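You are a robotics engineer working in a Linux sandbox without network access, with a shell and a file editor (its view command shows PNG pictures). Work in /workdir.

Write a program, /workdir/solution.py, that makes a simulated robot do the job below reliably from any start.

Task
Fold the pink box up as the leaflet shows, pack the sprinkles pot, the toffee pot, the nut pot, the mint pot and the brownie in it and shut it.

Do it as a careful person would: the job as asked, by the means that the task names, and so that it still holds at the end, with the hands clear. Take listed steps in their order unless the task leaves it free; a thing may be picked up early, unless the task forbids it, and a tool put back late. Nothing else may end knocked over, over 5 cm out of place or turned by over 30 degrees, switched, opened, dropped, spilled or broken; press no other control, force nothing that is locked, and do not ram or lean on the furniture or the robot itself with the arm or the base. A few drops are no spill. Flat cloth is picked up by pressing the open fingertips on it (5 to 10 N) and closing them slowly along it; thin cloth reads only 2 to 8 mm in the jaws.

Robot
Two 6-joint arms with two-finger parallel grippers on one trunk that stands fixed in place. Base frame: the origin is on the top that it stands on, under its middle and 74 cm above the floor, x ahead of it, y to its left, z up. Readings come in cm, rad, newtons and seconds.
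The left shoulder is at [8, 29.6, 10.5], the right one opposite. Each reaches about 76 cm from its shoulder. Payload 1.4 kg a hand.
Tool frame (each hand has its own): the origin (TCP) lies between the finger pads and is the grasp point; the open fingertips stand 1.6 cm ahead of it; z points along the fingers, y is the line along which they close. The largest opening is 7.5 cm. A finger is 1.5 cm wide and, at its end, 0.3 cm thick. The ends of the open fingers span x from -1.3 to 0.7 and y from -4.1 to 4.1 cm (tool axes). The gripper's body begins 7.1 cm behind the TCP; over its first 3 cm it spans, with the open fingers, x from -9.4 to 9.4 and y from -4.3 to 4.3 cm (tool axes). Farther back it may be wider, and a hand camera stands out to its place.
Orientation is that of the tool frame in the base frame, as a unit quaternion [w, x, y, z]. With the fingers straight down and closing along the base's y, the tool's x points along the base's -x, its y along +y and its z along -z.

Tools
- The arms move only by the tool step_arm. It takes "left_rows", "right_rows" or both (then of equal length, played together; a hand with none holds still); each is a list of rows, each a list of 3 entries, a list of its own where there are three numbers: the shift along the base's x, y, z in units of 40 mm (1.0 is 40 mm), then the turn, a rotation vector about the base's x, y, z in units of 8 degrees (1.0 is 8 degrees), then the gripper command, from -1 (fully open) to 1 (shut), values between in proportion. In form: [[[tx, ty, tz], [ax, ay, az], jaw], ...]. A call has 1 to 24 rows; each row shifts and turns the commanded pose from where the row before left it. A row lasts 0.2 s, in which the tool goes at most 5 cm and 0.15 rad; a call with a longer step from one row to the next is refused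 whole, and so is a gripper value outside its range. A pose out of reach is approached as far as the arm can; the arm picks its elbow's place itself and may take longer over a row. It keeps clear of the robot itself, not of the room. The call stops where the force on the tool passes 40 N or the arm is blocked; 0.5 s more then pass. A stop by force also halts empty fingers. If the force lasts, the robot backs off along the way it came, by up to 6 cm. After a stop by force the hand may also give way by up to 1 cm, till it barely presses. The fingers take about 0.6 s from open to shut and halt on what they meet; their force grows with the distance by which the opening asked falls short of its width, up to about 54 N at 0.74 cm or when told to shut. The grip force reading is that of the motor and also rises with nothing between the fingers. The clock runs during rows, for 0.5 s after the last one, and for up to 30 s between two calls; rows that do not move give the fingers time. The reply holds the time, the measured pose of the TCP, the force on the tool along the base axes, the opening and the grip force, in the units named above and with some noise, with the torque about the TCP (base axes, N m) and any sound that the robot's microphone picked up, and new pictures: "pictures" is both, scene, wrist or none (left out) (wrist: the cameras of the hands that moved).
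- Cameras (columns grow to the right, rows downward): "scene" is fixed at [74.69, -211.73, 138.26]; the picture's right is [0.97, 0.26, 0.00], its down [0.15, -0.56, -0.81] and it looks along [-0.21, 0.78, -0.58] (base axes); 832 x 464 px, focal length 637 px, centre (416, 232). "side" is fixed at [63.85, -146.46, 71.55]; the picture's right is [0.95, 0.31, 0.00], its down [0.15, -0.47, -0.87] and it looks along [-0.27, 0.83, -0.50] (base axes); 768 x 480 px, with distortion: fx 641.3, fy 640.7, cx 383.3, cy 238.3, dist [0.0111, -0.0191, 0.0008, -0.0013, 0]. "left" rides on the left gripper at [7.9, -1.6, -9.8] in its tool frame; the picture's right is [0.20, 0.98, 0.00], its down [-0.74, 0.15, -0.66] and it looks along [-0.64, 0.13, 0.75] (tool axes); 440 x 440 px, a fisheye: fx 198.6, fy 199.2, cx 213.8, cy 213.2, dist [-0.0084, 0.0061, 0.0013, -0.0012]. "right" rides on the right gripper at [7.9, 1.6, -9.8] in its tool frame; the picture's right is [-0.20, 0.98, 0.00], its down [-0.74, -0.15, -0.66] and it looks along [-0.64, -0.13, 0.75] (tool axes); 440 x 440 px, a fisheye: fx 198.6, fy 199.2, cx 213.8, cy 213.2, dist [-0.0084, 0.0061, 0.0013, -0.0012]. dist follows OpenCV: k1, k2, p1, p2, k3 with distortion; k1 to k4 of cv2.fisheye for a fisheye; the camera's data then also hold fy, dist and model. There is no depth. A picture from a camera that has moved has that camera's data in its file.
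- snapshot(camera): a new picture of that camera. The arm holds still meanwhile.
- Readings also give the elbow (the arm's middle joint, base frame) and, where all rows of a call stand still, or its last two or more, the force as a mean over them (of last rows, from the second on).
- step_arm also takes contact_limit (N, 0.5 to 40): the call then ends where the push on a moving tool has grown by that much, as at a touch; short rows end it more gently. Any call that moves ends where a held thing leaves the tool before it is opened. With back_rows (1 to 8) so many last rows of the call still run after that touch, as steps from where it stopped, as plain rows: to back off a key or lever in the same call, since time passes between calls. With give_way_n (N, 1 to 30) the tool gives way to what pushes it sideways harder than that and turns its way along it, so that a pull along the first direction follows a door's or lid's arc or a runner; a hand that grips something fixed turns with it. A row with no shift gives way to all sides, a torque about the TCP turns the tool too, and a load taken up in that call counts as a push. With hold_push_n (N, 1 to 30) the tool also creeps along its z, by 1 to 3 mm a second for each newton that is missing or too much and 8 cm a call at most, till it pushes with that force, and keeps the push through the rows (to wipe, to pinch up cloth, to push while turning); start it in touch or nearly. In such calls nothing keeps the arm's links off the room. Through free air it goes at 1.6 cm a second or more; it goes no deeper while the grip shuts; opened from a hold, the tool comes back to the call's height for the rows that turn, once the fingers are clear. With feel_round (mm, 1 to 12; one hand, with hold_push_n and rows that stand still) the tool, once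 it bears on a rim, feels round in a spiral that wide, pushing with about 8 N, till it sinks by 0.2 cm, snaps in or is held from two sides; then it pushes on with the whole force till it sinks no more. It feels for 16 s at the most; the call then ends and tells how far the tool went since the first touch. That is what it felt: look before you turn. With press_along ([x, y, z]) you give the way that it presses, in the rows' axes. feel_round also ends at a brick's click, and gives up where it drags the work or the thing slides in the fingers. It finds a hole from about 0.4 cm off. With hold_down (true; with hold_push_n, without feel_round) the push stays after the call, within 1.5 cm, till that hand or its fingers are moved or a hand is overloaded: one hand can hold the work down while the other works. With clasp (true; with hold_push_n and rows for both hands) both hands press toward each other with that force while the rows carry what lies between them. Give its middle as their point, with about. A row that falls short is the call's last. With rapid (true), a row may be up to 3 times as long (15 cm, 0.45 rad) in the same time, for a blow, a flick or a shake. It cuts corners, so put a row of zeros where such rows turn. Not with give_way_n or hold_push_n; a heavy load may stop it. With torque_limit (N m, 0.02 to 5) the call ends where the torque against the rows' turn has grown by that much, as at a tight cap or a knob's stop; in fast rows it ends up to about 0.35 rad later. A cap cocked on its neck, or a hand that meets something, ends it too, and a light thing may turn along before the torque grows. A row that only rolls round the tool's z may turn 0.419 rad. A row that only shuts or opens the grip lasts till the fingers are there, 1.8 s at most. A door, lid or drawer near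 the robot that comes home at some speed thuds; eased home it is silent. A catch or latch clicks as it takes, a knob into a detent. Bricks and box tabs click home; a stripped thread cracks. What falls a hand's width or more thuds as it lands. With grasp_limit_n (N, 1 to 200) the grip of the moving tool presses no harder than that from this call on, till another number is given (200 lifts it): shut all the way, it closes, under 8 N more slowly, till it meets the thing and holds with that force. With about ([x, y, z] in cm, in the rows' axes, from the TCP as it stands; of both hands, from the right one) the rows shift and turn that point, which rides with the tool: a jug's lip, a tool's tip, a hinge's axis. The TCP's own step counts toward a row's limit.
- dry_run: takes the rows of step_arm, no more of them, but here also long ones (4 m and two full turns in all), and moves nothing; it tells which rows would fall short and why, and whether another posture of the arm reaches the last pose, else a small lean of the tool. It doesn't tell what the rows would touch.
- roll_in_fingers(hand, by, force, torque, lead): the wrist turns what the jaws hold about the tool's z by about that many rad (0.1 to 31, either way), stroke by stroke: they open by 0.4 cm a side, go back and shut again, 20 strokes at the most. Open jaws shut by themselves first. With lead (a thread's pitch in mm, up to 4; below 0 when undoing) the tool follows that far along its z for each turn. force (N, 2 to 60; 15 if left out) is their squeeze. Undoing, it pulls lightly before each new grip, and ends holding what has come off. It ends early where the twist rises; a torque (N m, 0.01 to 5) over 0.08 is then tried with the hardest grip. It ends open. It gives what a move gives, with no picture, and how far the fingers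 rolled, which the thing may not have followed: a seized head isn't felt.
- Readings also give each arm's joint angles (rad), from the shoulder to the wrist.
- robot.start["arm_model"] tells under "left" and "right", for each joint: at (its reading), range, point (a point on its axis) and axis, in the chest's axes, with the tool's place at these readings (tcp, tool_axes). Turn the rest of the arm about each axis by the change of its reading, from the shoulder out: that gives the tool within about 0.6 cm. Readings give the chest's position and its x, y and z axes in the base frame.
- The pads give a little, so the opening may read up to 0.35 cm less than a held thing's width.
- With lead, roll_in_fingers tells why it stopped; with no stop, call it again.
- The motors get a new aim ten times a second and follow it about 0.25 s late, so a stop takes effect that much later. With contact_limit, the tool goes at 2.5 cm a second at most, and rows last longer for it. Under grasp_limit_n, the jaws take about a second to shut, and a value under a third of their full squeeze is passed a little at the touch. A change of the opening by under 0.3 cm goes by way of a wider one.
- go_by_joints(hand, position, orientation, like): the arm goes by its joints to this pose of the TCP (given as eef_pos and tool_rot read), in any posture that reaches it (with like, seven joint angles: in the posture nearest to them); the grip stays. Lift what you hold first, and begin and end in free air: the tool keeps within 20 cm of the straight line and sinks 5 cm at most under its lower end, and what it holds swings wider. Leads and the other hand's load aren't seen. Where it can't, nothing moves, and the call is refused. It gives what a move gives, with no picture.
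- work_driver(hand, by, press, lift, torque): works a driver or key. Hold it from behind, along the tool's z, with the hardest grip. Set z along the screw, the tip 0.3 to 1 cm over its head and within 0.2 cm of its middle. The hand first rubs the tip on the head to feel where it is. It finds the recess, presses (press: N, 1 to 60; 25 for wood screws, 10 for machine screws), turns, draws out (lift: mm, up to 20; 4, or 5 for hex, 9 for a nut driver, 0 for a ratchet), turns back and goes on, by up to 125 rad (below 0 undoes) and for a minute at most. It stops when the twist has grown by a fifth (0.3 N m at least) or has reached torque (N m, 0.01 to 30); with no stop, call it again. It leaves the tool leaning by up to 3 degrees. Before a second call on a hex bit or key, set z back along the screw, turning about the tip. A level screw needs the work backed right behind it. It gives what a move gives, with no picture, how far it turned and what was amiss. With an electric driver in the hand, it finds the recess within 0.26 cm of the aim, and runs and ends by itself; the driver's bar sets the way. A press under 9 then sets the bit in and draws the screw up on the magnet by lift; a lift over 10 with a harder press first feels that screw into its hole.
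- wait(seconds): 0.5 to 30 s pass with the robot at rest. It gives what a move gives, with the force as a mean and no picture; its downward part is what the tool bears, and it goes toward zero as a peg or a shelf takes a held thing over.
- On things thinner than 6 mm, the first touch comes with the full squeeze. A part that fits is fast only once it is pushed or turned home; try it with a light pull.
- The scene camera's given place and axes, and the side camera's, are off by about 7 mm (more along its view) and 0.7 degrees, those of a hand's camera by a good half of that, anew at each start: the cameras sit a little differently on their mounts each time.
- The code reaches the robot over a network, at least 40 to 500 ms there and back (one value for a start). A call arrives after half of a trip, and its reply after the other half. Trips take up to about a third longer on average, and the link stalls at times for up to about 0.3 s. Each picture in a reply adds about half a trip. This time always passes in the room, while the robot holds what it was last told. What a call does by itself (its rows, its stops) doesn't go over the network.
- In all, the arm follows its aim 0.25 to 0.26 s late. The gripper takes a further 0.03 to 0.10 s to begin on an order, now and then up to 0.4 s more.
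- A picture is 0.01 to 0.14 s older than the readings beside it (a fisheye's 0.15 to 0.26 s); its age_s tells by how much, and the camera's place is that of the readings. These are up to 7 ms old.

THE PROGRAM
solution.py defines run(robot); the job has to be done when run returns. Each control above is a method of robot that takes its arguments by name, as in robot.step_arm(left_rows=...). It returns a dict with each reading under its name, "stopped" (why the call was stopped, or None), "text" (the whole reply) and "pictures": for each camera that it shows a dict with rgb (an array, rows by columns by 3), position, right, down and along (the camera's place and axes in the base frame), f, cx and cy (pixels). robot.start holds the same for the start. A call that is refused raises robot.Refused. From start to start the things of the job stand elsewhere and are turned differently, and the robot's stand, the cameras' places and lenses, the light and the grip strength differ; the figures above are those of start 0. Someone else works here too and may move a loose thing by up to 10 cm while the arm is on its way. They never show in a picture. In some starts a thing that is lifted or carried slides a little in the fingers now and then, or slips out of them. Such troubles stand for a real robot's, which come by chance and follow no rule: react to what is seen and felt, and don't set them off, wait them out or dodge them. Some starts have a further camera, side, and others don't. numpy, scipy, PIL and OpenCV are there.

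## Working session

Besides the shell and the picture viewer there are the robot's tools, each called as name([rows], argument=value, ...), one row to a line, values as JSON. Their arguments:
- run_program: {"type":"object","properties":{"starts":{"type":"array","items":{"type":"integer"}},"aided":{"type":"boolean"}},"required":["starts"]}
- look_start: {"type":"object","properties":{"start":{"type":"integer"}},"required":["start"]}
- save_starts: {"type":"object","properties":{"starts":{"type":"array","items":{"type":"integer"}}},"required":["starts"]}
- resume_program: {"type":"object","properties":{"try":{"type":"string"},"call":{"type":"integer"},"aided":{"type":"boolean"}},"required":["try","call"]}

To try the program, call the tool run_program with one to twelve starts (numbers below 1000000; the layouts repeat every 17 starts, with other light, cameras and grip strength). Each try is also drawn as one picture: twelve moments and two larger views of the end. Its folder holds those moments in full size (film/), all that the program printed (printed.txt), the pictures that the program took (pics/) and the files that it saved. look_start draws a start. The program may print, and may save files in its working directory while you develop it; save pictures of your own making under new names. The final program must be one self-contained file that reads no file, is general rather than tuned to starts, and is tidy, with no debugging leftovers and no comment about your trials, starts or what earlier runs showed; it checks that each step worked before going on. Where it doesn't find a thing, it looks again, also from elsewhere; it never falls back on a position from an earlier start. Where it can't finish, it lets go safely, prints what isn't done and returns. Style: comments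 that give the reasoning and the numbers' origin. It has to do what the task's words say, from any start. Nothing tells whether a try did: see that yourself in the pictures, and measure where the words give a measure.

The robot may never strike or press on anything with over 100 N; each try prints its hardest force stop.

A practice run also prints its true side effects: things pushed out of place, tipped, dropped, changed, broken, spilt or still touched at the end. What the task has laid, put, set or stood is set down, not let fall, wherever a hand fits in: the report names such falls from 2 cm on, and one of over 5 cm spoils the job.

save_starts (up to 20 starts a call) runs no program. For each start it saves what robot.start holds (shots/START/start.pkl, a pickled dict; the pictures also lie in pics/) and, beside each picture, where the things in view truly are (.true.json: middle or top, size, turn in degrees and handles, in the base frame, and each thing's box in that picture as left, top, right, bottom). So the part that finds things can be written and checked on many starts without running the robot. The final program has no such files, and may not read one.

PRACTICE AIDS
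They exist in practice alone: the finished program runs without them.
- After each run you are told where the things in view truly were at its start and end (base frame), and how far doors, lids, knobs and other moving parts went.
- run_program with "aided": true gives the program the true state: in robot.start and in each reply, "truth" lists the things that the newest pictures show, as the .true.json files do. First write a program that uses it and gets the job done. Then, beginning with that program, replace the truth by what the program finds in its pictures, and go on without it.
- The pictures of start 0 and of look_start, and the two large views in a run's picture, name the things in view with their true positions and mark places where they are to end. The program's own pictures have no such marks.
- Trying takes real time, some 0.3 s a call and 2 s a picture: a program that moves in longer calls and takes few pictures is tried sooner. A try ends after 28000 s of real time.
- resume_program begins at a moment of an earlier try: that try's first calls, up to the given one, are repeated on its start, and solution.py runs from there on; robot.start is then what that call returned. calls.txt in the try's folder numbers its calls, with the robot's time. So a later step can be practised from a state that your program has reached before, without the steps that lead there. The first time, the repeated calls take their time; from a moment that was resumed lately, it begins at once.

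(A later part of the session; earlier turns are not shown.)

```bash
cd /workdir && cat src/40_lid.py src/28_fallen.py
```

```text
# ---------------------------------------------------------------- the lid
def tilt_back(box, degrees):
    """Steps that stand the tray up on its back wall by so much, and put it down again."""
    # With the crease off the table only the lid's end bears on it, and the pads can hold the small torque.
    up = [tipped(box, 9.15, -a) for a in np.linspace(0, degrees, 10)]
    up = [(c + min(1.2, 0.4 * k) * Z, B) for k, (c, B) in enumerate(up)]
    return [up[1:], up[-2::-1]]


def fold_edge(h, name):
    """Clamp a wing or the flap while the lid stands off the table, take the lid down and fold it over."""
    at, axis = axis_of(name); out = np.cross(Z, axis); flat = dict(back=0, lid=0)
    first, tops = (max(40, h.angles['back'] + h.angles['lid'] + 20), (124,)) if name == 'flap' else (32, (140, 130, 120))
    def pose(grip, a): return h.on('lid', *astride(name, *grip, a, a, CARD), **flat)
    def path(top, *grip):
        crease = at + grip[0] * axis
        lift = h.on('lid', crease, np.eye(3))[0] - h.at(crease)
        q, Q = pose(grip, first); normal = h.dir(rot(axis, first) @ Z)
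        edge = h.on(name, crease + WIDTH[name[:4]] * out - CARD / 2 * Z, Q)[0]
        start = q + lift; start = start + normal * ((edge - start) @ normal - 0.6 + gap / 2) + 0.3 * Q[:, 2]
        return [(start - 4 * Q[:, 2], Q), (start, Q), (q + lift, Q)] + [pose(grip, a) for a in np.linspace(first + 25, top, 8)]
    gap = 4.5; spots = (0, 3, -3) if name == 'flap' else (24 * axis[1], 22 * axis[1], 26 * axis[1])
    grips = [(top, along, pitch, cam) for top in tops for along in spots for pitch in (0, 15, -15, 25, -25, 33, -33, 40, -40) for cam in (1, -1)]
    others = h.card([n for n in ('flap', 'wingL', 'wingR') if n != name], **flat)
    grip = grips[best(h, [path(*g) for g in grips], others)]; top = grip[0]; DBG('plan', grip)
    before, start, shut, *way = path(*grip)
    h.travel(*before, gap, over=9, grasp_limit_n=200); h.settle(before[0] + before[1][:, 2], before[1], within=0.2)
    h.go(*start, speed=1.5, trimmed=True)
    h.move([((start[0] + shut[0]) / 2, start[1], 2.2), (*shut, 0)], speed=0.5, rest=2, grasp_limit_n=40, trimmed=True)
    h.move([(*w, 0) for w in way], turn=6, trimmed=True); PEEK(h)
    h.move([(*w, 0) for w in way[-2:0:-1]], turn=6, trimmed=True)
    h.go(None, None, 3, grasp_limit_n=200, trimmed=True); h.withdraw(6, 4)


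# ---------------------------------------------------------------- packing
# The brownie stands in the middle, corners toward the walls, and the pots round it, 1 cm from it and from the wings' and the flap's way.
# The seat with the least room for a slanted hand comes first.
SEATS = {'brownie': ((0, 0.2),), 'pot': ((-4.1, 4.3), (4.1, 4.3), (-4.1, -3.9), (4.1, -3.9))}


def in_box(h, thing):
    c, B = h.box(); return (B.T @ (thing.p - c))[:2]


def seated(h, thing, seats):
    """Whether a thing stands on one of these seats and out of the lid's way: the flap swings in to y = -7.3 and the wings to x = 7.8."""
    x, y = in_box(h, thing)
    return abs(x) < 5.5 and y > -5.0 and any(math.dist((x, y), seat) < 2.3 for seat in SEATS[thing.kind] if seat in seats)


def take_stock(h):
    """Where the five things are, in the box or else on the table, and the views that show them."""
    views = look(h, 0, 12); things = spot(h, views, h.at(0, 0, 0), 9, KIT); DBG('   stock', [(t.kind, in_box(h, t), round(t.score, 2)) for t in things])
    return (things, views) if len(things) == 5 else survey(h, views)


def put_in(h, thing, things, seat, failures):
    """What stands far out can be held only at a slant. If the hand does not fit into the box like that, it sets the thing down nearer first."""
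    def goals():
        places = [(h.at(*seat, 0), bearing(h.dir(1, 1, 0)) if thing.kind == 'brownie' else None, 0)]
        nearer = [p for p in h.plan.staging if min(np.linalg.norm(p - o.p) for o in things) > 8]
        return places + [(p, None, 0.85) for p in nearer[:1] if radius(thing.p) > 47]
    move_thing(h, thing, things, goals, failures, 9.5)
    if not floor_at(h, thing.p): move_thing(h, thing, things, goals, failures, 9.5)


def pack(h):
    """Set the things on their seats, till a look into the box shows all of them there."""
    def free_seat():
        # The seat with the most room round it; of free ones, the first.
        pots = [in_box(h, o) for o in things if o is not thing and o.kind == 'pot']
        return max(SEATS[thing.kind], key=lambda seat: min([6.5] + [math.dist(seat, p) for p in pots]))
    # The seats on which the hand has set something down: what has only fallen into the box is taken up again.
    served, things = set(), h.things
    for failures in range(6):
        # What lies in the box comes first, as it may be in the way; then the brownie, then the nearest pot.
        for thing in sorted((t for t in things if not seated(h, t, served)), key=lambda t: (not floor_at(h, t.p), t.kind == 'pot', radius(t.p))):
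            seat = free_seat(); served.discard(seat)
            if not attempt(h, put_in, thing, things, seat, failures): break
            served.add(seat)
        else:
            if all(seated(h, t, served) for t in take_stock(h)[0]): return
        things = h.things = stand_up(h, take_stock, [h.at(*seat, 0) for seat in served])
    raise GiveUp('the things cannot all be packed')


# ---------------------------------------------------------------- shutting the lid
def behind_lid(g, up, off=0.0):
    """The shut fingers against the outside of the lid, which stands at this angle to the table. At first its end rests on their back."""
    lid = max(min(10, (up - 18) / 3), up - 90)
    reach, pitch = np.interp(up, (12, 30, 90, 120, 170), (14.8, 14.2, 10, 9, 9.5)), np.interp(up, (30, 55, 130, 170), (33, 22, 22, 38))
    point, A = g.on('lid', (np.interp(up, (30, 90), (-5.5, -3)), 14.28 + reach, -off), np.eye(3), back=up - lid, lid=lid)
    ahead = rot(Z, np.interp(up, (50, 120), (-20, -8))) @ outward(point)
    R = frame(rot(np.cross(Z, ahead), pitch) @ ahead, -Z) @ rot(Z, 90)
    rim = (FINGERS - TIP * Z) @ R.T @ A
    return point - rim[rim[:, 1] + reach < 17.3, 2].max() * A[:, 2] - TIP * R[:, 2], R, 0


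def astride_front(h, depth, gap, lean):
    """The jaws astride the front wall, the inner finger's tip so far below its top; with a gap to spare, they stand evenly round it."""
    t = math.radians(lean); spare = max(0, gap * math.cos(t) - 0.97 - depth * math.tan(t))
    return across(h, -8.33 + depth * math.tan(t) + spare / 2, 5.45 - depth, gap, lean, pitch=24)


def shut(h, start):
    """The other hand pushes the lid over from this angle, while this one holds the box and then makes a ramp that leads the flap in."""
    g = h.other; g.expect(back=h.angles['back'], lid=h.angles['lid'])
    p, R, _ = behind_lid(g, start, 0.5); g.travel(p - 4 * R[:, 2], R, 0, grasp_limit_n=200)
    h.study([glance(h, -2, -11, 11, 60)], (0.5, 1))
    q, Q, gap = astride_front(h, 2.2, 3.2, 0); h.travel(q + 5 * Z, Q, gap, grasp_limit_n=200)
    if not h.descend(q, Q, (3.2, 1.5, 0)): raise Stopped('the jaws do not get astride the front wall')
    h.go(None, None, 0, rest=2, grasp_limit_n=35, trimmed=True); PEEK(h)
    q, Q = h.pose(); c, B = h.box(); h.put((c + B[:, 1] * ((q - c) @ B[:, 1] + 8.81), B))
    g.read(h.reply); g.settle(p - 3 * R[:, 2], R, within=0.2); g.go(p, R, speed=1.2, trimmed=True)
    g.move([behind_lid(g, up) for up in (*np.linspace(start, 40, 5), *range(50, 111, 10), 118)], speed=1.2, turn=4, trimmed=True); PEEK(h)
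    h.read(g.reply); h.go(None, None, 1.5, grasp_limit_n=200, trimmed=True)
    h.track([astride_front(h, *w) for w in ((1.0, 1.5, 0), (0.7, 1.5, 12), (0.5, 1.5, 22), (0.5, 1.5, 26))], speed=0.6, turn=4); PEEK(h)
    g.read(h.reply); g.press([behind_lid(g, up) for up in (130, 140)], speed=1.2, turn=4)
    g.track([behind_lid(g, up) for up in (150, 155, 160, 165, 170, 173)], most=15, speed=0.6); PEEK(h)
    h.read(g.reply); h.withdraw(5, 2)
    g.track([behind_lid(g, up) for up in (177, 180, 183, 186)], speed=0.6); PEEK(h)
    p, R = g.pose(); g.go(p + 1.5 * Z, R, speed=0.3); g.go(p + 5 * Z, R, speed=1)
    g.draw_in()


def is_shut(h):
    """An open lid stands too steep to be seen from above, but it leaves the things in sight."""
    view = glance(h, -2, -11, 11, 60)
    if len(spot(h, [view], h.at(0, 0, 0), 9, KIT)) > 1:
        h.expect(5, back=42, lid=45)
        return False
    look(h, 0, 13, (1.5, 3), lid=(90, 75), back=(88,))
    return h.angles['back'] + h.angles['lid'] > 175


# ---------------------------------------------------------------- a pot that has fallen
# A pot as discs (radius, from, to along its axis): lid, label, foot, and the tub in two halves.
POT = ((2.3, 0.85, 1.35), (1.85, 1.35, 1.37), (1.8, -1.35, -1.23), (2.05, -0.2, 0.85), (1.87, -1.23, -0.2))


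def middle_height(axis):
    """How high a pot's middle is when it touches the table with its axis (toward the lid) like this."""
    return max(r * math.hypot(*axis[:2]) - end * axis[2] for r, *ends in POT[:3] for end in ends)


def pot_parts(eye, rays, places, axis):
    """For a pot at each of these places, what each ray meets first: 0 the ground, 1 the lid, 2 its label, 3 the foot, 4 the tub."""
    o, rays, axis = [a.astype(np.float32) for a in (eye - places - middle_height(axis) * Z, rays, axis)]
    up, rise = (o @ axis)[:, None], rays @ axis + 1e-6
    a, b, c = 1 - rise ** 2 + 1e-6, o @ rays.T - up * rise, (o * o).sum(1)[:, None] - up ** 2
    part, nearest = np.zeros(b.shape, np.int8), np.full(b.shape, np.inf, np.float32)
    for k, (r, low, high) in enumerate(POT):
        root, s, t = np.sqrt(np.maximum(b * b - a * (c - r * r), 0)), (low - up) / rise, (high - up) / rise
        near, far = np.maximum((-b - root) / a, np.minimum(s, t)), np.minimum((root - b) / a, np.maximum(s, t))
        first = (near < far) & (near < nearest)
        part[first], nearest[first] = min(k + 1, 4), near[first]
    return part


def rays_round(h, v, p, others):
    """The rays round this place that meet nothing known, and for each its whiteness and two differences of colour."""
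    A = frame(p + 2 * Z - v.p, v.R[:, 0]); P = p + 2 * Z + ground((0, 0), 5.0, 0.2) @ A.T
    rays = (P - v.p) / np.linalg.norm(P - v.p, axis=-1, keepdims=True); uv = v.project(P); r, g, b = colours(v, uv)
    keep = (sample(v.open, uv) > 0.99) & (rays @ v.R[:, 2] > 0) & (h.off_leaflet(v.p - rays * v.p[2] / rays[..., 2:]) > 0.5)
    for other in others: keep &= np.linalg.norm(np.cross(rays, other.p + 1.6 * Z - v.p), axis=-1) > 0.7 * SIZE[other.kind]
    if keep[15:36, 15:36].mean() < 0.7: return None
    return rays[keep], np.stack([whiteness(r, g, b), 2 * (r - b), 3 * (r - g)], -1)[keep]


def lay_pot(h, views, p, others):
    """The pot near this place, upright, upside down or on its side, whose parts each show the most even colour in the nearest views."""
    seen = [(v.p, rays_round(h, v, p, others)) for v in sorted(views, key=lambda v: np.linalg.norm(v.p - p))]
    seen = [(eye, *patch) for eye, patch in seen if patch][:4]

    def best_place(axis, centre, half, step):
        places = ground(centre, half, step).reshape(-1, 3); gain = np.zeros(len(places))
        for eye, rays, look in seen:
            part, look = pot_parts(eye, rays, places, axis), look - np.median(look, 0)
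            for k in range(5):
                mask = (part == k).astype(np.float32); n = mask.sum(1, keepdims=True) + 1e-3
                mean = mask @ look / n; spread = mask @ look ** 2 / n - mean ** 2
                # The lid and the foot are whiter than the ground by 0.5 at least. A pixel's grain is 0.07.
                if k in (1, 3): spread[:, 0] += np.maximum(0.5 - mean[:, 0], 0) ** 2
                gain += (n * np.log((look.var(0) + 0.005) / (spread + 0.005))).sum(1) / len(rays) / len(seen)
        return Thing('pot', places[gain.argmax()], 0.0, gain.max(), axis)

    # On its side, the taper lifts the axis by 13 degrees.
    axes = [Z, -Z] + [unit(heading(a) + 0.23 * Z) for a in range(0, 360, 24)]
    rough = sorted((best_place(axis, p, 2.0, 0.5) for axis in axes), key=lambda t: -t.score)[:4]
    return max((best_place(rot(Z, turn) @ t.axis, t.p, 0.4, 0.2) for t in rough for turn in (-8, 0, 8)), key=lambda t: t.score)
```

```bash
cd /workdir && ls runs | tail -8; grep -n -E "FAILED|SEARCHED|saved|  stock|refind|survey|room|lies|lay|turn |footing|spots|!!|stopped" runs/081_start94/log.txt | cut -c1-220 | head -120
```

```text
080_start89
080_start91
081_start101
081_start104
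081_start106
081_start86
081_start94
081_start96
16:   footing 1.887005649717514 0.8788427126686371
24:   survey [pot(66.4,-16.0,-12|0.98), pot(14.7,15.0,-12|0.98), pot(71.8,5.9,-12|0.95), pot(77.9,-18.4,-12|0.94), brownie(83.8,4.9,154|0.89)]
25:   spots 116
26:   room [45.    0.88  0.87  0.  ]
28:   refind pot(14.7,15.0,-12|0.98) [pot(14.9,15.3,-12|0.96)]
29:   room [40.    0.88  0.87  0.  ]
43:   refind pot(15.2,19.2,326|0.98) [pot(15.2,19.1,-12|0.90)]
44:   room [20.    0.98  0.94  0.  ]
46:   refind pot(66.4,-16.0,-12|0.98) [pot(66.6,-16.1,-12|0.96), pot(78.5,-18.5,-12|0.92), pot(54.7,-10.5,-12|0.72)]
47:   room [20.    0.98  0.94  0.  ]
61:   refind pot(8.0,19.2,-217|0.98) [pot(14.5,19.0,-12|0.96), pot(7.8,19.2,-12|0.96)]
62:   room [35.    0.94  0.94  0.  ]
64:   refind pot(71.8,5.9,-12|0.95) [pot(71.7,5.9,-12|0.96), brownie(83.4,4.9,155|0.88)]
65:   room [35.    0.94  0.94  0.  ]
79:   refind pot(74.0,12.0,-7|0.95) [pot(73.5,11.7,-12|0.96), brownie(83.8,4.9,153|0.93)]
80:   room [35.    0.94  0.73  0.  ]
82:   refind pot(78.5,-18.5,-12|0.94) [pot(78.2,-18.4,-12|0.96)]
83:   room [35.    0.94  0.73  0.  ]
97:   refind pot(70.4,18.0,27|0.94) [pot(70.1,17.3,-12|0.96), pot(73.4,11.9,-12|0.96)]
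98:   room [45.    0.85  0.9   0.  ]
100:   refind brownie(83.8,4.9,153|0.89) [brownie(83.7,5.0,153|0.96), pot(73.5,11.6,-12|0.90)]
101:   room [45.    0.85  0.89  0.  ]
115:   refind brownie(80.0,7.2,-171|0.89) [pot(73.6,11.4,-12|0.96), brownie(79.7,6.8,10|0.92), pot(70.6,16.8,-12|0.87)]
116:=== saved park at call 112
216:   !! other arm 2.9 row 13 of 14 right fold_side:1318 [ 35.59 -30.39   5.79] [0.26 0.6  1.52 1.49 2.27 0.9 ]
228:=== saved side_walls at call 227
280:=== saved ears at call 286
294:   !! margin -0.2 row 17 of 18 carry:1343 [ 0.19  0.71  1.15  1.74  1.65 -1.91] [ 0.13  0.12  0.02 -0.09 -0.2 ] [ 41.65 -28.6    7.44]
296:   !! margin -0.04 row 4 of 5 carry:1343 [ 0.18  0.66  1.36  1.58  1.65 -1.92] [ 0.01 -0.   -0.02 -0.03 -0.04] [ 40.23 -29.19   4.16]
299:   !! other arm -0.9 row 18 of 19 right carry:1346 [ 26.74 -12.69   4.21] [ 0.79  0.47  1.66  1.47  1.46 -1.51]
300:   !! margin -0.0 row 3 of 19 carry:1346 [ 0.27  0.6   1.47  1.54  1.62 -1.86] [ 0.02  0.02  0.01 -0.    0.01  0.02  0.03] [ 37.98 -26.41   4.16]
302:   !! other arm -0.9 row 0 of 1 right carry:1348 [ 26.76 -12.68   4.21] [ 0.79  0.47  1.66  1.47  1.46 -1.51]
304:   !! other arm -0.8 row 0 of 2 right carry:1349 [ 27.66 -12.08   6.34] [ 0.78  0.49  1.55  1.56  1.46 -1.52]
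305:   !! margin -0.12 row 1 of 2 carry:1349 [ 0.78  0.51  1.42  1.66  1.46 -1.52] [-0.02 -0.12] [ 28.55 -11.5    8.48]
307:   !! other arm 0.1 row 0 of 15 right bring:1916 [31.01 -8.93  8.65] [ 0.78  0.44  1.45  1.48  1.47 -1.52]
308:   !! leaflet 1.0 0 [-6.  -4.3 -8. ] 23 22 16 of 15 right bring:1916
315:   SEARCHED [np.float64(2.1661931818181817), np.float64(2.169788949490159), np.float64(2.150791774994091)]
320:   !! margin -0.04 row 18 of 19 carry:1343 [-0.03  0.83  0.9   1.57  2.05  0.94] [ 0.13  0.13  0.13  0.05 -0.04] [ 46.02 -35.69   7.19]
324:   !! other arm 1.4 row 17 of 18 right carry:1346 [ 33.74 -19.6    4.05] [0.45 0.49 1.61 1.37 1.98 1.3 ]
326:   !! other arm 1.4 row 0 of 1 right carry:1348 [ 33.75 -19.59   4.05] [0.45 0.49 1.61 1.37 1.98 1.3 ]
328:   !! other arm 1.1 row 1 of 2 right carry:1349 [ 34.2  -17.21   8.06] [0.5  0.52 1.4  1.57 1.97 1.35]
329:   !! margin -0.03 row 1 of 2 carry:1349 [0.5  0.52 1.4  1.57 1.97 1.35] [ 0.07 -0.03] [ 34.2  -17.21   8.06]
331:   !! other arm 2.5 row 0 of 10 right bring:1916 [ 35.75 -16.43   8.93] [0.51 0.45 1.43 1.47 1.97 1.35]
335:=== saved roll at call 326
347:   !! other arm 2.9 row 5 of 8 left stand:1456 [27.26 10.74  0.53] [0.99 0.52 1.7  0.42 1.38 0.39]
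348:   !! leaflet 0.2 5 [ 2.  -4.3 -7.1] 22 17 5 of 8 left stand:1456
374:   !! leaflet 1.0 0 [ 2.  -4.3 -7.1] 22 16 5 of 6 left stand:1456
448:   !! other arm 2.7 row 1 of 2 right roll_front:1519 [ 26.95 -29.79   1.62] [ 0.06 -0.32  2.53  0.64  1.46 -0.74]
451:   !! other arm 2.9 row 0 of 7 right roll_front:1519 [ 27.37 -29.78   1.84] [ 0.04 -0.3   2.5   0.65  1.43 -0.76]
462:=== saved front_wall at call 403
488:=== saved far at call 433
618:=== saved lid_edges at call 573
629:=== saved there at call 585
630:   room [45.    0.73  0.89  0.85]
632:   refind brownie(79.7,6.8,10|0.89) [pot(73.3,11.3,-12|0.96), brownie(78.6,8.5,5|0.94), pot(70.2,16.5,-12|0.80)]
633:   room [40.   -0.83  0.2   0.  ]
635:   refind brownie(78.6,8.5,5|0.89) [pot(73.3,11.5,-12|0.96), pot(70.1,16.9,-12|0.95), pot(78.5,8.5,-12|0.93)]
636:   room [40.   -0.74  0.2   0.  ]
652:   refind brownie(48.4,-2.4,350|0.89) [brownie(49.3,-2.0,-10|0.94)]
653:   room [0.   0.85 0.76 0.  ]
655:   refind pot(14.5,19.0,-12|0.98) [pot(14.5,18.8,-12|0.96), pot(7.9,19.0,-12|0.94)]
656:   room [0.   0.87 0.76 0.  ]
672:   refind pot(43.7,-5.7,223|0.98) [brownie(51.3,-2.7,-11|0.96), pot(43.0,-6.2,-12|0.95)]
673:   room [0.   0.88 0.7  0.  ]
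675:   refind pot(7.9,19.0,-12|0.98) [pot(8.3,18.8,-12|0.96)]
676:   room [-5.    0.85  0.73  0.  ]
677:   !! margin -1.06 row 10 of 23 move_thing:1648 [1.26 0.3  1.68 1.14 1.59 3.12] [-0.51 -0.65 -0.79 -0.92 -1.06 -0.96 -0.82 -0.69] [18.59  7.69  7.64]
679:put_in was stopped: out of reach
680:FAILED Stopped('out of reach') ['put_in:1809', 'move_thing:1648', 'go:630', 'move:627']
682:   !! margin 0.02 row 0 of 1 get_clear:1887 [1.24 0.3  1.69 1.13 1.58 2.04] [0.02] [14.41  6.43  7.1 ]
684:   !! margin 0.02 row 1 of 6 get_clear:1889 [1.24 0.16 1.77 1.05 1.57 2.04] [0.02 0.02 0.02 0.02 0.02] [14.3   6.43 10.07]
686:   !! margin 0.02 row 0 of 1 take_stock:1799 [1.24 0.16 1.5  1.3  1.58 2.04] [0.02] [14.57  6.82 17.18]
689:   !! margin 0.02 row 0 of 21 take_stock:1799 [1.24 0.16 1.5  1.3  1.58 2.04] [0.02 0.07 0.12 0.17] [14.57  6.82 17.18]
693:   stock [('brownie', array([ 0.56, -0.31]), np.float64(0.98)), ('pot', array([-4.67,  6.76]), np.float32(0.97))]
700:   survey [brownie(47.5,-1.6,166|0.98), pot(39.7,-5.2,-12|0.97), pot(8.0,19.2,-12|0.96), pot(72.7,12.1,-12|0.94), pot(69.7,17.4,-12|0.91)]
701:   lies pot(39.6,-5.3,0|1.78)
702:   lies pot(7.9,19.4,0|2.49)
703:   lies pot(72.9,12.3,0|2.23)
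704:   lies pot(70.0,17.7,0|2.40)
705:   room [0.   0.89 0.71 0.  ]
707:   refind pot(39.7,-5.2,-12|0.97) [pot(39.8,-5.1,-12|0.95), brownie(47.2,-0.2,-9|0.94), pot(38.6,7.3,-12|0.87), pot(39.2,10.2,-12|0.77)]
708:   room [-5.    0.87  0.74  0.  ]
724:   refind pot(42.0,-5.2,304|0.97) [brownie(49.1,-8.1,118|0.92), pot(41.8,-5.6,-12|0.92), pot(48.6,4.2,-12|0.86)]
725:   room [30.    0.96  0.56  0.  ]
727:   refind pot(8.0,19.2,-12|0.96) [pot(8.2,19.2,-12|0.96)]
728:   room [30.    0.96  0.56  0.  ]
744:   refind pot(43.7,2.8,-0|0.96) [pot(41.4,-5.4,-12|0.96), pot(43.7,3.7,-12|0.79)]
745:   room [35.    0.68  0.56  0.  ]
747:   refind pot(72.7,12.1,-12|0.94) [pot(73.0,11.9,-12|0.96), pot(70.2,17.1,-12|0.95)]
748:   room [35.    0.65  0.56  0.  ]
769:put_in was stopped: a pot has not got to its place
770:FAILED Stopped('a pot has not got to its place') ['put_in:1809', 'move_thing:1662']
780:   SEARCHED [np.float64(1.4055923030667465), np.float64(1.0502283105022832), 0]
784:   stock [('brownie', array([ 0.5 , -0.44]), np.float64(0.98)), ('pot', array([-4.76,  5.87]), np.float32(0.96))]
791:   survey [brownie(49.5,-8.2,119|0.99), pot(41.7,-5.4,-12|0.96), pot(72.6,11.4,-12|0.93), pot(69.6,17.2,-12|0.92), pot(44.8,2.2,-12|0.89)]
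792:   lies pot(72.6,11.4,0|1.67)
793:   lies pot(69.8,17.3,0|1.91)
794:   room [0.   0.66 0.42 0.  ]
796:   refind pot(44.8,2.2,-12|0.89) [pot(41.6,-5.5,-12|0.96), pot(44.4,2.4,-12|0.95), brownie(49.3,-8.2,120|0.95)]
797:   room [0.   0.37 0.42 0.  ]
813:   refind pot(50.0,-2.3,253|0.89) [pot(50.0,-2.3,-12|0.96), brownie(49.5,-8.3,120|0.96), pot(41.7,-5.6,-12|0.95)]
814:   room [40.    0.9   0.88  0.85]
816:   refind pot(72.6,11.4,-12|0.93) [pot(72.9,11.3,-12|0.96), pot(70.2,17.1,-12|0.95)]
817:   room [40.    0.9   0.88  0.85]
839:put_in was stopped: a pot has not got to its place
840:FAILED Stopped('a pot has not got to its place') ['put_in:1809', 'move_thing:1662']
847:   stock [('pot', array([4.11, 4.39]), np.float32(0.98)), ('brownie', array([ 0.55, -0.48]), np.float64(0.98)), ('pot', array([-4.75,  5.84]), np.float64(0.97))]
854:   survey [pot(50.0,-2.3,-12|0.99), brownie(49.5,-8.2,120|0.99), pot(41.7,-5.6,-12|0.97), pot(69.7,17.2,-12|0.93), pot(73.0,11.4,-12|0.92)]
855:   lies pot(69.8,17.4,0|1.97)
856:   lies pot(73.2,11.5,0|1.61)
857:   room [30.    0.43  0.49  0.  ]
859:   refind pot(73.0,11.4,-12|0.92) [pot(69.8,17.4,-12|0.96), pot(73.0,11.7,-12|0.96)]
860:   room [35.    0.49  0.29  0.  ]
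876:   refind pot(47.3,-13.6,196|0.92) [brownie(49.4,-8.8,120|0.96), pot(47.7,-13.8,-12|0.96), pot(41.4,-6.1,-12|0.94), pot(50.0,-2.8,-12|0.88)]
877:   room [30.    0.48  0.73  0.  ]
879:   refind pot(69.8,17.4,-12|0.93) [pot(69.5,17.5,-12|0.96)]
880:   room [30.    0.37  0.73  0.  ]
896:   refind pot(54.3,-9.3,295|0.93) [pot(50.1,-2.4,-12|0.96), pot(48.0,-13.4,-12|0.96), pot(54.8,-9.5,-12|0.95), brownie(49.6,-8.4,121|0.95), pot(44.6,-5.1,-12|0.74)]
900:   stock [('pot', array([4.12, 4.42]), np.float32(0.98)), ('pot', array([-3.41, -3.8 ]), np.float64(0.98)), ('pot', array([-4.74,  5.86]), np.float64(0.97)), ('pot', array([ 4.29, -4.03]), np.float64(0.92)), ('browni
901:=== saved packing at call 844
```

```bash
cd /workdir && sed -n 618,745p runs/081_start94/log.txt | cut -c1-210
```

```text
=== saved lid_edges at call 573
plan carry:1342 12 0.21
#574r carry:1343      t=1181 box[8.9  1.83 7.67] err[ 0.25 -0.29  0.  ] r[-0.6 -0.2  1.2] F[-1.  5. -2.] o=3.49/3.50 g=0.0  
#575r carry:1343      t=1182 box[8.79 1.   4.22] err[ 0.14  0.41 -0.19] r[1.  0.  0.6] F[-1.  6.  0.] o=3.49/3.50 g=0.0  
#576r carry:1344      t=1184 box[8.77 0.72 4.33] err[ 0.13  0.12 -0.08] r[0.4 0.3 0.5] F[-1.  6. -0.] o=0.23/0.00 g=55.9  
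#578r carry:1346      t=1191 box[20.38 29.81  4.66] err[ 0.72 -1.05  0.26] r[-2.4 -1.   1.2] F[-0. -5. 10.] o=0.23/0.00 g=56.4  
#579r carry:1348      t=1192 box[8.87 0.53 4.23] err[ 0.21 -0.06 -0.17] r[-0.5 -0.1  0.8] F[-2.  0. -0.] o=3.02/3.00 g=0.0  
#580r carry:1349      t=1193 box[9.43 2.6  8.31] err[ 0.6  -0.09 -0.43] r[-0.1 -0.8  1.2] F[-0. -1. -1.] o=3.02/3.00 g=0.1  
#581r bring:1916      t=1196 box[ 0.12  1.77 11.13] err[ 0.12 -0.23 -0.37] r[-0.8  0.2  0.1] F[ 2. -1.  2.] o=7.5/7.50 g=0.0  
#584r bring:1916      t=1205 box[ 0.13  1.89 11.17] err[ 0.12 -0.1  -0.33] r[-0.1 -0.  -0.4] F[ 0. -1. -0.] o=7.5/7.50 g=0.0  
#585    fit r 32/48+138/253 70/78+87/243 A=1.5 box[ 32.7 -36.1] 34.7  | T: BOX[32.5,-35.7,0.2] 36 tilt0 back=15 earBL=92 earBR=91 earFL=90 front=90 inner=100 sideL=89 sideR=92 top=79
=== saved there at call 585
   room [45.    0.73  0.89  0.85]
#586r move_thing:1642 t=1211 box[ 14.13 -28.7    8.54] err[-0.18  0.06 -0.17] r[-0.1  0.7  0.1] F[-0. -1.  2.] o=7.5/7.50 g=0.1  
   refind brownie(79.7,6.8,10|0.89) [pot(73.3,11.3,-12|0.96), brownie(78.6,8.5,5|0.94), pot(70.2,16.5,-12|0.80)]
   room [40.   -0.83  0.2   0.  ]
#588r move_thing:1642 t=1214 box[ 15.78 -26.81   8.1 ] err[-0.04  0.59 -0.7 ] r[1.4 0.7 1.1] F[ 2. -4.  1.] o=7.5/7.50 g=0.1  
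   refind brownie(78.6,8.5,5|0.89) [pot(73.3,11.5,-12|0.96), pot(70.1,16.9,-12|0.95), pot(78.5,8.5,-12|0.93)]
   room [40.   -0.74  0.2   0.  ]
#590r move_thing:1648 t=1217 box[ 16.24 -27.69   5.59] err[-0.14  0.35 -0.12] r[0.7 0.4 0.3] F[-0.  0.  1.] o=7.5/7.50 g=0.2  
#591r move_thing:1649 t=1218 box[ 16.42 -27.75   4.87] err[ 0.04  0.29 -0.07] r[0.4 0.1 0.5] F[0. 1. 1.] o=7.5/7.50 g=0.1  
#592r move_thing:1649 t=1219 box[ 16.35 -27.9    3.53] err[-0.    0.43 -0.47] r[0.8 0.4 0.8] F[ 2. -2. -0.] o=7.5/7.50 g=0.0  
#593r move_thing:1649 t=1220 box[ 16.44 -28.21   3.34] err[ 0.05  0.26 -0.17] r[0.5 0.4 0.9] F[ 0. -1.  1.] o=7.5/7.50 g=0.1  
#594r move_thing:1649 t=1221 box[ 16.33 -27.93   1.75] err[-0.01  0.37 -0.55] r[0.7 0.6 0.9] F[ 2. -3. -0.] o=7.5/7.50 g=0.1  
#595r grip:634        t=1224 box[ 16.38 -28.05   1.67] err[ 0.05  0.25 -0.63] r[0.3 0.5 0.6] F[ 1. -2. -1.] o=4.96/0.00 g=6.4  
#597r move_thing:1656 t=1231 box[-0.21  0.71 10.36] err[ 0.01  0.29 -0.45] r[0.5 0.4 0.8] F[ 0. -1.  0.] o=4.99/0.00 g=6.2  
#598r move_thing:1658 t=1232 box[-0.48  0.92  8.82] err[-0.26  0.5  -0.46] r[1.  1.  0.7] F[-1.  0.  1.] o=4.99/0.00 g=6.8  
#599r move_thing:1658 t=1233 box[-0.2   0.41  6.88] err[-0.24  0.49 -0.46] r[1.1 1.1 1.1] F[-1. -0.  0.] o=4.99/0.00 g=6.5  
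#600r move_thing:1658 t=1234 box[-0.1   0.32  5.17] err[-0.12  0.39 -0.47] r[1.  0.9 0.9] F[-0.  0.  1.] o=4.99/0.00 g=6.2  
#601r move_thing:1658 t=1235 box[-0.24  0.46  3.86] err[-0.14  0.43 -0.49] r[1.  0.9 0.7] F[-0. -1.  1.] o=4.99/0.00 g=6.6  
#602r move_thing:1658 t=1236 box[-0.23  0.44  2.96] err[-0.15  0.44 -0.41] r[0.8 0.8 0.6] F[-0.  0.  1.] o=4.99/0.00 g=6.5  
#603r move_thing:1658 t=1237 box[-0.   0.1  2.2] err[ 0.07  0.13 -0.2 ] r[0.  0.2 0.4] F[-1.  1.  4.] o=4.99/0.00 g=6.3  
#604r move_thing:1660 t=1239 box[-0.07  0.06  2.03] err[ 0.    0.09 -0.37] r[0.2 0.3 0.3] F[-0.  0.  0.] o=5.81/5.80 g=0.2  
#605r move_thing:1661 t=1241 box[ 0.14 -0.09  9.38] err[ 0.22 -0.06 -0.34] r[-0.3 -0.1  0.3] F[-0.  0. -2.] o=7.48/7.50 g=0.1  
   refind brownie(48.4,-2.4,350|0.89) [brownie(49.3,-2.0,-10|0.94)]
   room [0.   0.85 0.76 0.  ]
#608r move_thing:1642 t=1249 box[14.79 37.44  9.16] err[-0.18  0.01 -0.04] r[ 0.1  0.6 -0.3] F[-1. -0.  1.] o=7.48/7.50 g=0.1  
   refind pot(14.5,19.0,-12|0.98) [pot(14.5,18.8,-12|0.96), pot(7.9,19.0,-12|0.94)]
   room [0.   0.87 0.76 0.  ]
#610r move_thing:1648 t=1252 box[14.57 37.31  6.06] err[-0.24 -0.03 -0.04] r[-0.1  0.8  0. ] F[-0.  0.  0.] o=6.8/6.80 g=0.1  
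#611r move_thing:1649 t=1253 box[14.72 37.39  5.28] err[-0.08  0.05 -0.07] r[-0.   0.5  0. ] F[-1. -0.  0.] o=6.8/6.80 g=0.1  
#612r move_thing:1649 t=1254 box[14.71 37.37  4.34] err[-0.18  0.08 -0.08] r[0.2 0.8 0. ] F[-0. -0.  1.] o=6.8/6.80 g=0.1  
#613r move_thing:1649 t=1255 box[14.79 37.35  3.42] err[-0.19  0.09 -0.11] r[0.4 0.7 0.2] F[0. 1. 1.] o=6.8/6.80 g=0.0  
#614r move_thing:1649 t=1256 box[14.93 37.32  2.58] err[-0.07  0.07 -0.08] r[0.3 0.4 0.2] F[-0.  0.  1.] o=6.8/6.80 g=0.1  
#615r grip:634        t=1259 box[15.14 37.45  2.42] err[ 0.13  0.19 -0.24] r[0.2 0.2 0.2] F[-4. -2.  0.] o=4.44/0.00 g=15.0  
#617r move_thing:1656 t=1267 box[-4.2   4.34 10.99] err[-0.11  0.05 -0.21] r[0.2 0.6 1. ] F[ 0. -1. -0.] o=4.44/0.00 g=14.2  
#618r move_thing:1658 t=1268 box[-4.25  4.41  9.86] err[-0.16  0.12 -0.16] r[0.1 0.5 1. ] F[-1. -1. -0.] o=4.44/0.00 g=14.6  
#619r move_thing:1658 t=1269 box[-4.08  4.33  7.69] err[-0.15  0.16 -0.09] r[0.1 0.7 0.8] F[0. 0. 1.] o=4.44/0.00 g=14.6  
#620r move_thing:1658 t=1270 box[-4.02  4.33  5.85] err[-0.08  0.2  -0.15] r[0.4 0.6 0.2] F[ 1. -0.  3.] o=4.44/0.00 g=14.4  
#621r move_thing:1658 t=1271 box[-4.02  4.45  4.73] err[-0.    0.36 -0.05] r[ 0.9  0.4 -0.2] F[0. 1. 5.] o=4.44/0.00 g=14.9  
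#622r move_thing:1658 t=1272 box[-4.    4.25  3.55] err[ 0.08  0.32 -0.12] r[ 1.1 -0.  -0.1] F[-0.  0.  0.] o=4.44/0.00 g=14.3  
#623r move_thing:1658 t=1273 box[-4.1   4.34  2.82] err[ 0.07  0.37 -0.02] r[1.  0.1 0.4] F[1. 0. 6.] o=4.44/0.00 g=14.4  
#624r move_thing:1660 t=1275 box[-4.02  4.1   2.65] err[ 0.14  0.14 -0.19] r[ 0.5 -0.2  0.3] F[ 1. -0.  1.] o=5.44/5.40 g=0.0  
#625r move_thing:1661 t=1277 box[-3.87  3.97  9.43] err[ 0.3  -0.   -0.39] r[ 0.2 -0.4  0.1] F[ 0.  1. -0.] o=7.52/7.50 g=0.2  
   refind pot(43.7,-5.7,223|0.98) [brownie(51.3,-2.7,-11|0.96), pot(43.0,-6.2,-12|0.95)]
   room [0.   0.88 0.7  0.  ]
#627r move_thing:1642 t=1283 box[13.67 43.92  9.21] err[-0.17 -0.04  0.01] r[-0.1  0.4  1. ] F[-1. -0.  1.] o=7.52/7.50 g=0.0  
   refind pot(7.9,19.0,-12|0.98) [pot(8.3,18.8,-12|0.96)]
   room [-5.    0.85  0.73  0.  ]
   !! margin -1.06 row 10 of 23 move_thing:1648 [1.26 0.3  1.68 1.14 1.59 3.12] [-0.51 -0.65 -0.79 -0.92 -1.06 -0.96 -0.82 -0.69] [18.59  7.69  7.64]
#629r move_thing:1648 t=1288 box[ 9.61 45.02  7.13] err[0. 0. 0.] r[0. 0. 0.] F[3. 2. 0.] o=7.52/7.41 g=0.1  ['right hand out of reach, approached as far as the arm can: row 12 (row 12: joint 6 at its end (1 is
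put_in was stopped: out of reach
FAILED Stopped('out of reach') ['put_in:1809', 'move_thing:1648', 'go:630', 'move:627']
#630    peek BOX[31.7,-34.3,0.2] 34 tilt0 back=14 earBL=84 earBR=91 flap=64 lid=-2 wingL=100 wingR=96
   !! margin 0.02 row 0 of 1 get_clear:1887 [1.24 0.3  1.69 1.13 1.58 2.04] [0.02] [14.41  6.43  7.1 ]
#631r get_clear:1887  t=1289 box[ 9.61 45.05  7.13] err[0.05 0.04 0.  ] r[ 0.   0.  -0.9] F[1. 1. 0.] o=7.52/7.50 g=0.2  
   !! margin 0.02 row 1 of 6 get_clear:1889 [1.24 0.16 1.77 1.05 1.57 2.04] [0.02 0.02 0.02 0.02 0.02] [14.3   6.43 10.07]
#632r get_clear:1889  t=1291 box[ 9.91 45.2  17.24] err[0.49 0.17 0.13] r[ 0.6 -1.4 -0.7] F[-2. -2. -2.] o=7.52/7.50 g=0.0  
   !! margin 0.02 row 0 of 1 take_stock:1799 [1.24 0.16 1.5  1.3  1.58 2.04] [0.02] [14.57  6.82 17.18]
#633r take_stock:1799 t=1292 box[ 9.79 45.11 17.22] err[-0.08 -0.09 -0.01] r[-0.2  0.3 -0.7] F[2. 1. 1.] o=7.52/7.50 g=0.1  
#634r anchor:586      t=1293 box[ 9.75 45.18 17.19] err[-0.12 -0.01 -0.04] r[-0.2  0.3 -0.4] F[0. 0. 1.] o=7.52/7.50 g=0.1  
   !! margin 0.02 row 0 of 21 take_stock:1799 [1.24 0.16 1.5  1.3  1.58 2.04] [0.02 0.07 0.12 0.17] [14.57  6.82 17.18]
#635r take_stock:1799 t=1298 box[ 0.04 -0.13 11.96] err[ 0.03 -0.12 -0.04] r[-0.6  0.2 -0.5] F[ 1. -2.  1.] o=7.52/7.50 g=0.0  
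#638r take_stock:1799 t=1308 box[-0.   -0.08 11.97] err[-0.01 -0.07 -0.03] r[-0.1  0.  -0.6] F[-3.  1. -1.] o=7.52/7.50 g=0.1  
#639    fit r 38/44+90/226 41/61+96/216 A=1.4 box[ 31.9 -34.7] 33.5  | T: BOX[31.7,-34.3,0.2] 34 tilt0 earBL=84 earBR=91 earFL=90 earFR=90 front=90 inner=100 sideL=89 sideR=92 top=79
   stock [('brownie', array([ 0.56, -0.31]), np.float64(0.98)), ('pot', array([-4.67,  6.76]), np.float32(0.97))]
#640r overhead:928    t=1314 box[-12.05  -5.69  12.88] err[-0.21  0.08 -0.12] r[0.4 0.5 0.7] F[-0.  1. -1.] o=7.52/7.50 g=0.1  
#642r overhead:928    t=1317 box[ -7.31 -21.75  13.94] err[-0.3   0.32 -0.06] r[0.4 0.6 0.4] F[-2.  3. -2.] o=7.52/7.50 g=0.1  
#644r overhead:928    t=1320 box[  7.01 -16.88  13.85] err[-0.22  0.28 -0.15] r[0.4 0.2 0.6] F[-2.  3. -2.] o=7.52/7.50 g=0.0  
#646r overhead:928    t=1323 box[10.51 -2.7  13.95] err[ 0.15 -0.01 -0.05] r[-0.2 -0.4  0.8] F[ 2. -3.  1.] o=7.52/7.50 g=0.0  
#648r overhead:928    t=1327 box[ 8.27 16.62 13.97] err[ 0.27  0.05 -0.03] r[ 0.1 -0.5  0.7] F[ 1. -1.  1.] o=7.52/7.50 g=0.2  
#650r overhead:928    t=1331 box[ 5.71 36.57 13.9 ] err[-0.25 -0.09 -0.1 ] r[-0.2  0.5  0.6] F[-2. -1. -1.] o=7.52/7.50 g=0.1  
   survey [brownie(47.5,-1.6,166|0.98), pot(39.7,-5.2,-12|0.97), pot(8.0,19.2,-12|0.96), pot(72.7,12.1,-12|0.94), pot(69.7,17.4,-12|0.91)]
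   lies pot(39.6,-5.3,0|1.78)
   lies pot(7.9,19.4,0|2.49)
   lies pot(72.9,12.3,0|2.23)
   lies pot(70.0,17.7,0|2.40)
   room [0.   0.89 0.71 0.  ]
#652r move_thing:1642 t=1339 box[-4.97  6.81  9.27] err[-0.42  0.21  0.07] r[ 0.1  0.9 -0.3] F[1. 1. 1.] o=7.52/7.50 g=0.0  
   refind pot(39.7,-5.2,-12|0.97) [pot(39.8,-5.1,-12|0.95), brownie(47.2,-0.2,-9|0.94), pot(38.6,7.3,-12|0.87), pot(39.2,10.2,-12|0.77)]
   room [-5.    0.87  0.74  0.  ]
#654r move_thing:1648 t=1341 box[-4.47  6.67  8.08] err[-0.1   0.13 -0.11] r[ 0.7 -0.1  0.5] F[-2.  1. -1.] o=6.3/6.30 g=0.0  
#655r move_thing:1649 t=1342 box[-4.67  6.82  5.79] err[-0.3   0.28  0.14] r[0.8 0.2 0.5] F[-0.  0.  0.] o=6.3/6.30 g=0.1  
#656r move_thing:1649 t=1343 box[-4.32  6.51  4.65] err[-0.25  0.24  0.14] r[ 1.  -0.   0.6] F[0. 0. 1.] o=6.3/6.30 g=0.1  
#657r move_thing:1649 t=1344 box[-4.31  6.52  3.69] err[-0.2   0.22  0.08] r[ 0.7 -0.1  0.3] F[ 0. -2.  1.] o=6.3/6.30 g=0.0  
#658r move_thing:1649 t=1345 box[-4.31  6.56  2.84] err[-0.14  0.23  0.07] r[0.5 0.  0.2] F[ 0. -1.  1.] o=6.3/6.30 g=0.0  
#659r grip:634        t=1351 box[-4.23  6.43  2.68] err[-0.07  0.11 -0.08] r[0.3 0.3 0.1] F[-2.  1. -0.] o=4.81/0.00 g=14.5  
#660r move_thing:1656 t=1355 box[-4.25  4.34 11.28] err[-0.19  0.08  0.08] r[0.1 0.5 1.1] F[ 0. -0. -0.] o=4.79/0.00 g=13.0  
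#661r move_thing:1658 t=1356 box[-4.3   4.43 10.03] err[-0.23  0.17  0.05] r[0.1 0.5 0.9] F[ 0. -1. -0.] o=4.79/0.00 g=13.3  
#662r move_thing:1658 t=1358 box[-4.08  4.27  7.62] err[-0.25  0.19  0.09] r[0.3 0.5 1. ] F[-0.  0. -0.] o=4.78/0.00 g=13.0  
#663r move_thing:1658 t=1359 box[-4.04  4.17  5.88] err[-0.22  0.1   0.08] r[0.3 0.3 0.6] F[-1.  0. -1.] o=4.78/0.00 g=12.9  
#664r move_thing:1658 t=1360 box[-4.06  4.38  4.62] err[-0.22  0.22  0.12] r[0.4 0.4 0.5] F[-1. -0. -0.] o=4.78/0.00 g=12.5  
#665r move_thing:1658 t=1360 box[-4.    4.2   3.56] err[-0.16  0.17  0.1 ] r[0.4 0.3 0.3] F[ 0. -0. -0.] o=4.78/0.00 g=12.9  
#666r move_thing:1658 t=1362 box[-4.03  4.21  2.72] err[-0.13  0.13  0.14] r[0.4 0.3 0. ] F[0. 0. 3.] o=4.78/0.00 g=12.6  
#667r move_thing:1660 t=1363 box[-4.01  4.18  2.58] err[-0.11  0.11 -0.  ] r[ 0.2  0.1 -0.1] F[ 0. -1.  1.] o=5.37/5.40 g=0.0  
#668r move_thing:1661 t=1364 box[-3.81  4.12  9.35] err[ 0.1   0.03 -0.24] r[-0.2 -0.4  0.2] F[-1.  0. -1.] o=7.47/7.50 g=0.0  
   refind pot(42.0,-5.2,304|0.97) [brownie(49.1,-8.1,118|0.92), pot(41.8,-5.6,-12|0.92), pot(48.6,4.2,-12|0.86)]
   room [30.    0.96  0.56  0.  ]
#670r move_thing:1642 t=1371 box[12.33 42.33  8.9 ] err[-0.52 -0.06 -0.08] r[-0.3  1.2 -0.2] F[ 0. -0.  1.] o=7.47/7.50 g=0.0  
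   refind pot(8.0,19.2,-12|0.96) [pot(8.2,19.2,-12|0.96)]
   room [30.    0.96  0.56  0.  ]
#672r move_thing:1648 t=1373 box[12.45 42.17  5.85] err[-0.41 -0.05 -0.02] r[-0.3  0.8 -0. ] F[0. 0. 1.] o=6.77/6.80 g=0.0  
#673r move_thing:1649 t=1374 box[12.6  42.3   5.29] err[-0.26  0.09  0.01] r[-0.   0.5 -0.1] F[-1. -0.  0.] o=6.77/6.80 g=0.0  
#674r move_thing:1649 t=1375 box[12.79 42.17  4.31] err[-0.33  0.04  0.03] r[-0.2  0.9 -0.3] F[1. 1. 1.] o=6.77/6.80 g=0.0  
#675r move_thing:1649 t=1376 box[12.87 42.18  3.41] err[-0.32  0.    0.05] r[-0.2  0.7 -0.1] F[-0.  0.  1.] o=6.77/6.80 g=0.0  
#676r move_thing:1649 t=1377 box[12.88 42.24  2.54] err[-0.31  0.03  0.1 ] r[-0.   0.3  0.1] F[ 0. -0.  1.] o=6.77/6.80 g=0.0  
#677r grip:634        t=1380 box[12.97 42.29  2.48] err[-0.21  0.08  0.04] r[-0.   0.3 -0. ] F[1. 0. 0.] o=4.44/0.00 g=14.4  
#679r move_thing:1656 t=1388 box[ 3.74  4.04 10.92] err[-0.2  -0.07 -0.06] r[-0.2  1.1 -0.4] F[ 2. -1.  0.] o=4.44/0.00 g=14.4  
#680r move_thing:1658 t=1389 box[ 3.65  4.21 10.07] err[-0.3   0.11 -0.01] r[-0.   1.  -0.2] F[ 1. -2. -0.] o=4.44/0.00 g=14.6  
#681r move_thing:1658 t=1390 box[3.85 4.12 7.75] err[-0.39  0.12  0.06] r[ 0.1  1.1 -0.1] F[1. 1. 1.] o=4.44/0.00 g=14.4  
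#682r move_thing:1658 t=1391 box[4.01 4.04 5.99] err[-0.34  0.06  0.07] r[0.1 1.  0.1] F[1. 0. 1.] o=4.44/0.00 g=15.0  
#683r move_thing:1658 t=1392 box[3.96 4.2  4.6 ] err[-0.32  0.15 -0.01] r[0.2 1.  0.5] F[ 0. -0.  0.] o=4.44/0.00 g=14.9  
#684r move_thing:1658 t=1393 box[4.06 4.08 3.74] err[-0.21  0.13  0.05] r[-0.1  0.5  0.7] F[ 0. -1.  1.] o=4.44/0.00 g=15.0  
#685r move_thing:1658 t=1394 box[4.13 4.07 2.94] err[-0.03  0.11  0.21] r[-0.2 -0.1  0.7] F[-0. -1.  4.] o=4.44/0.00 g=15.1  
#686r move_thing:1660 t=1396 box[4.07 4.05 2.82] err[-0.1   0.1   0.09] r[-0.1 -0.   0.4] F[0. 1. 0.] o=5.43/5.40 g=0.1  
#687r move_thing:1661 t=1398 box[4.29 3.98 9.25] err[ 0.14  0.01 -0.18] r[-0.2 -0.3  0.5] F[-0.  1. -1.] o=7.49/7.50 g=0.1  
   refind pot(43.7,2.8,-0|0.96) [pot(41.4,-5.4,-12|0.96), pot(43.7,3.7,-12|0.79)]
   room [35.    0.68  0.56  0.  ]
```

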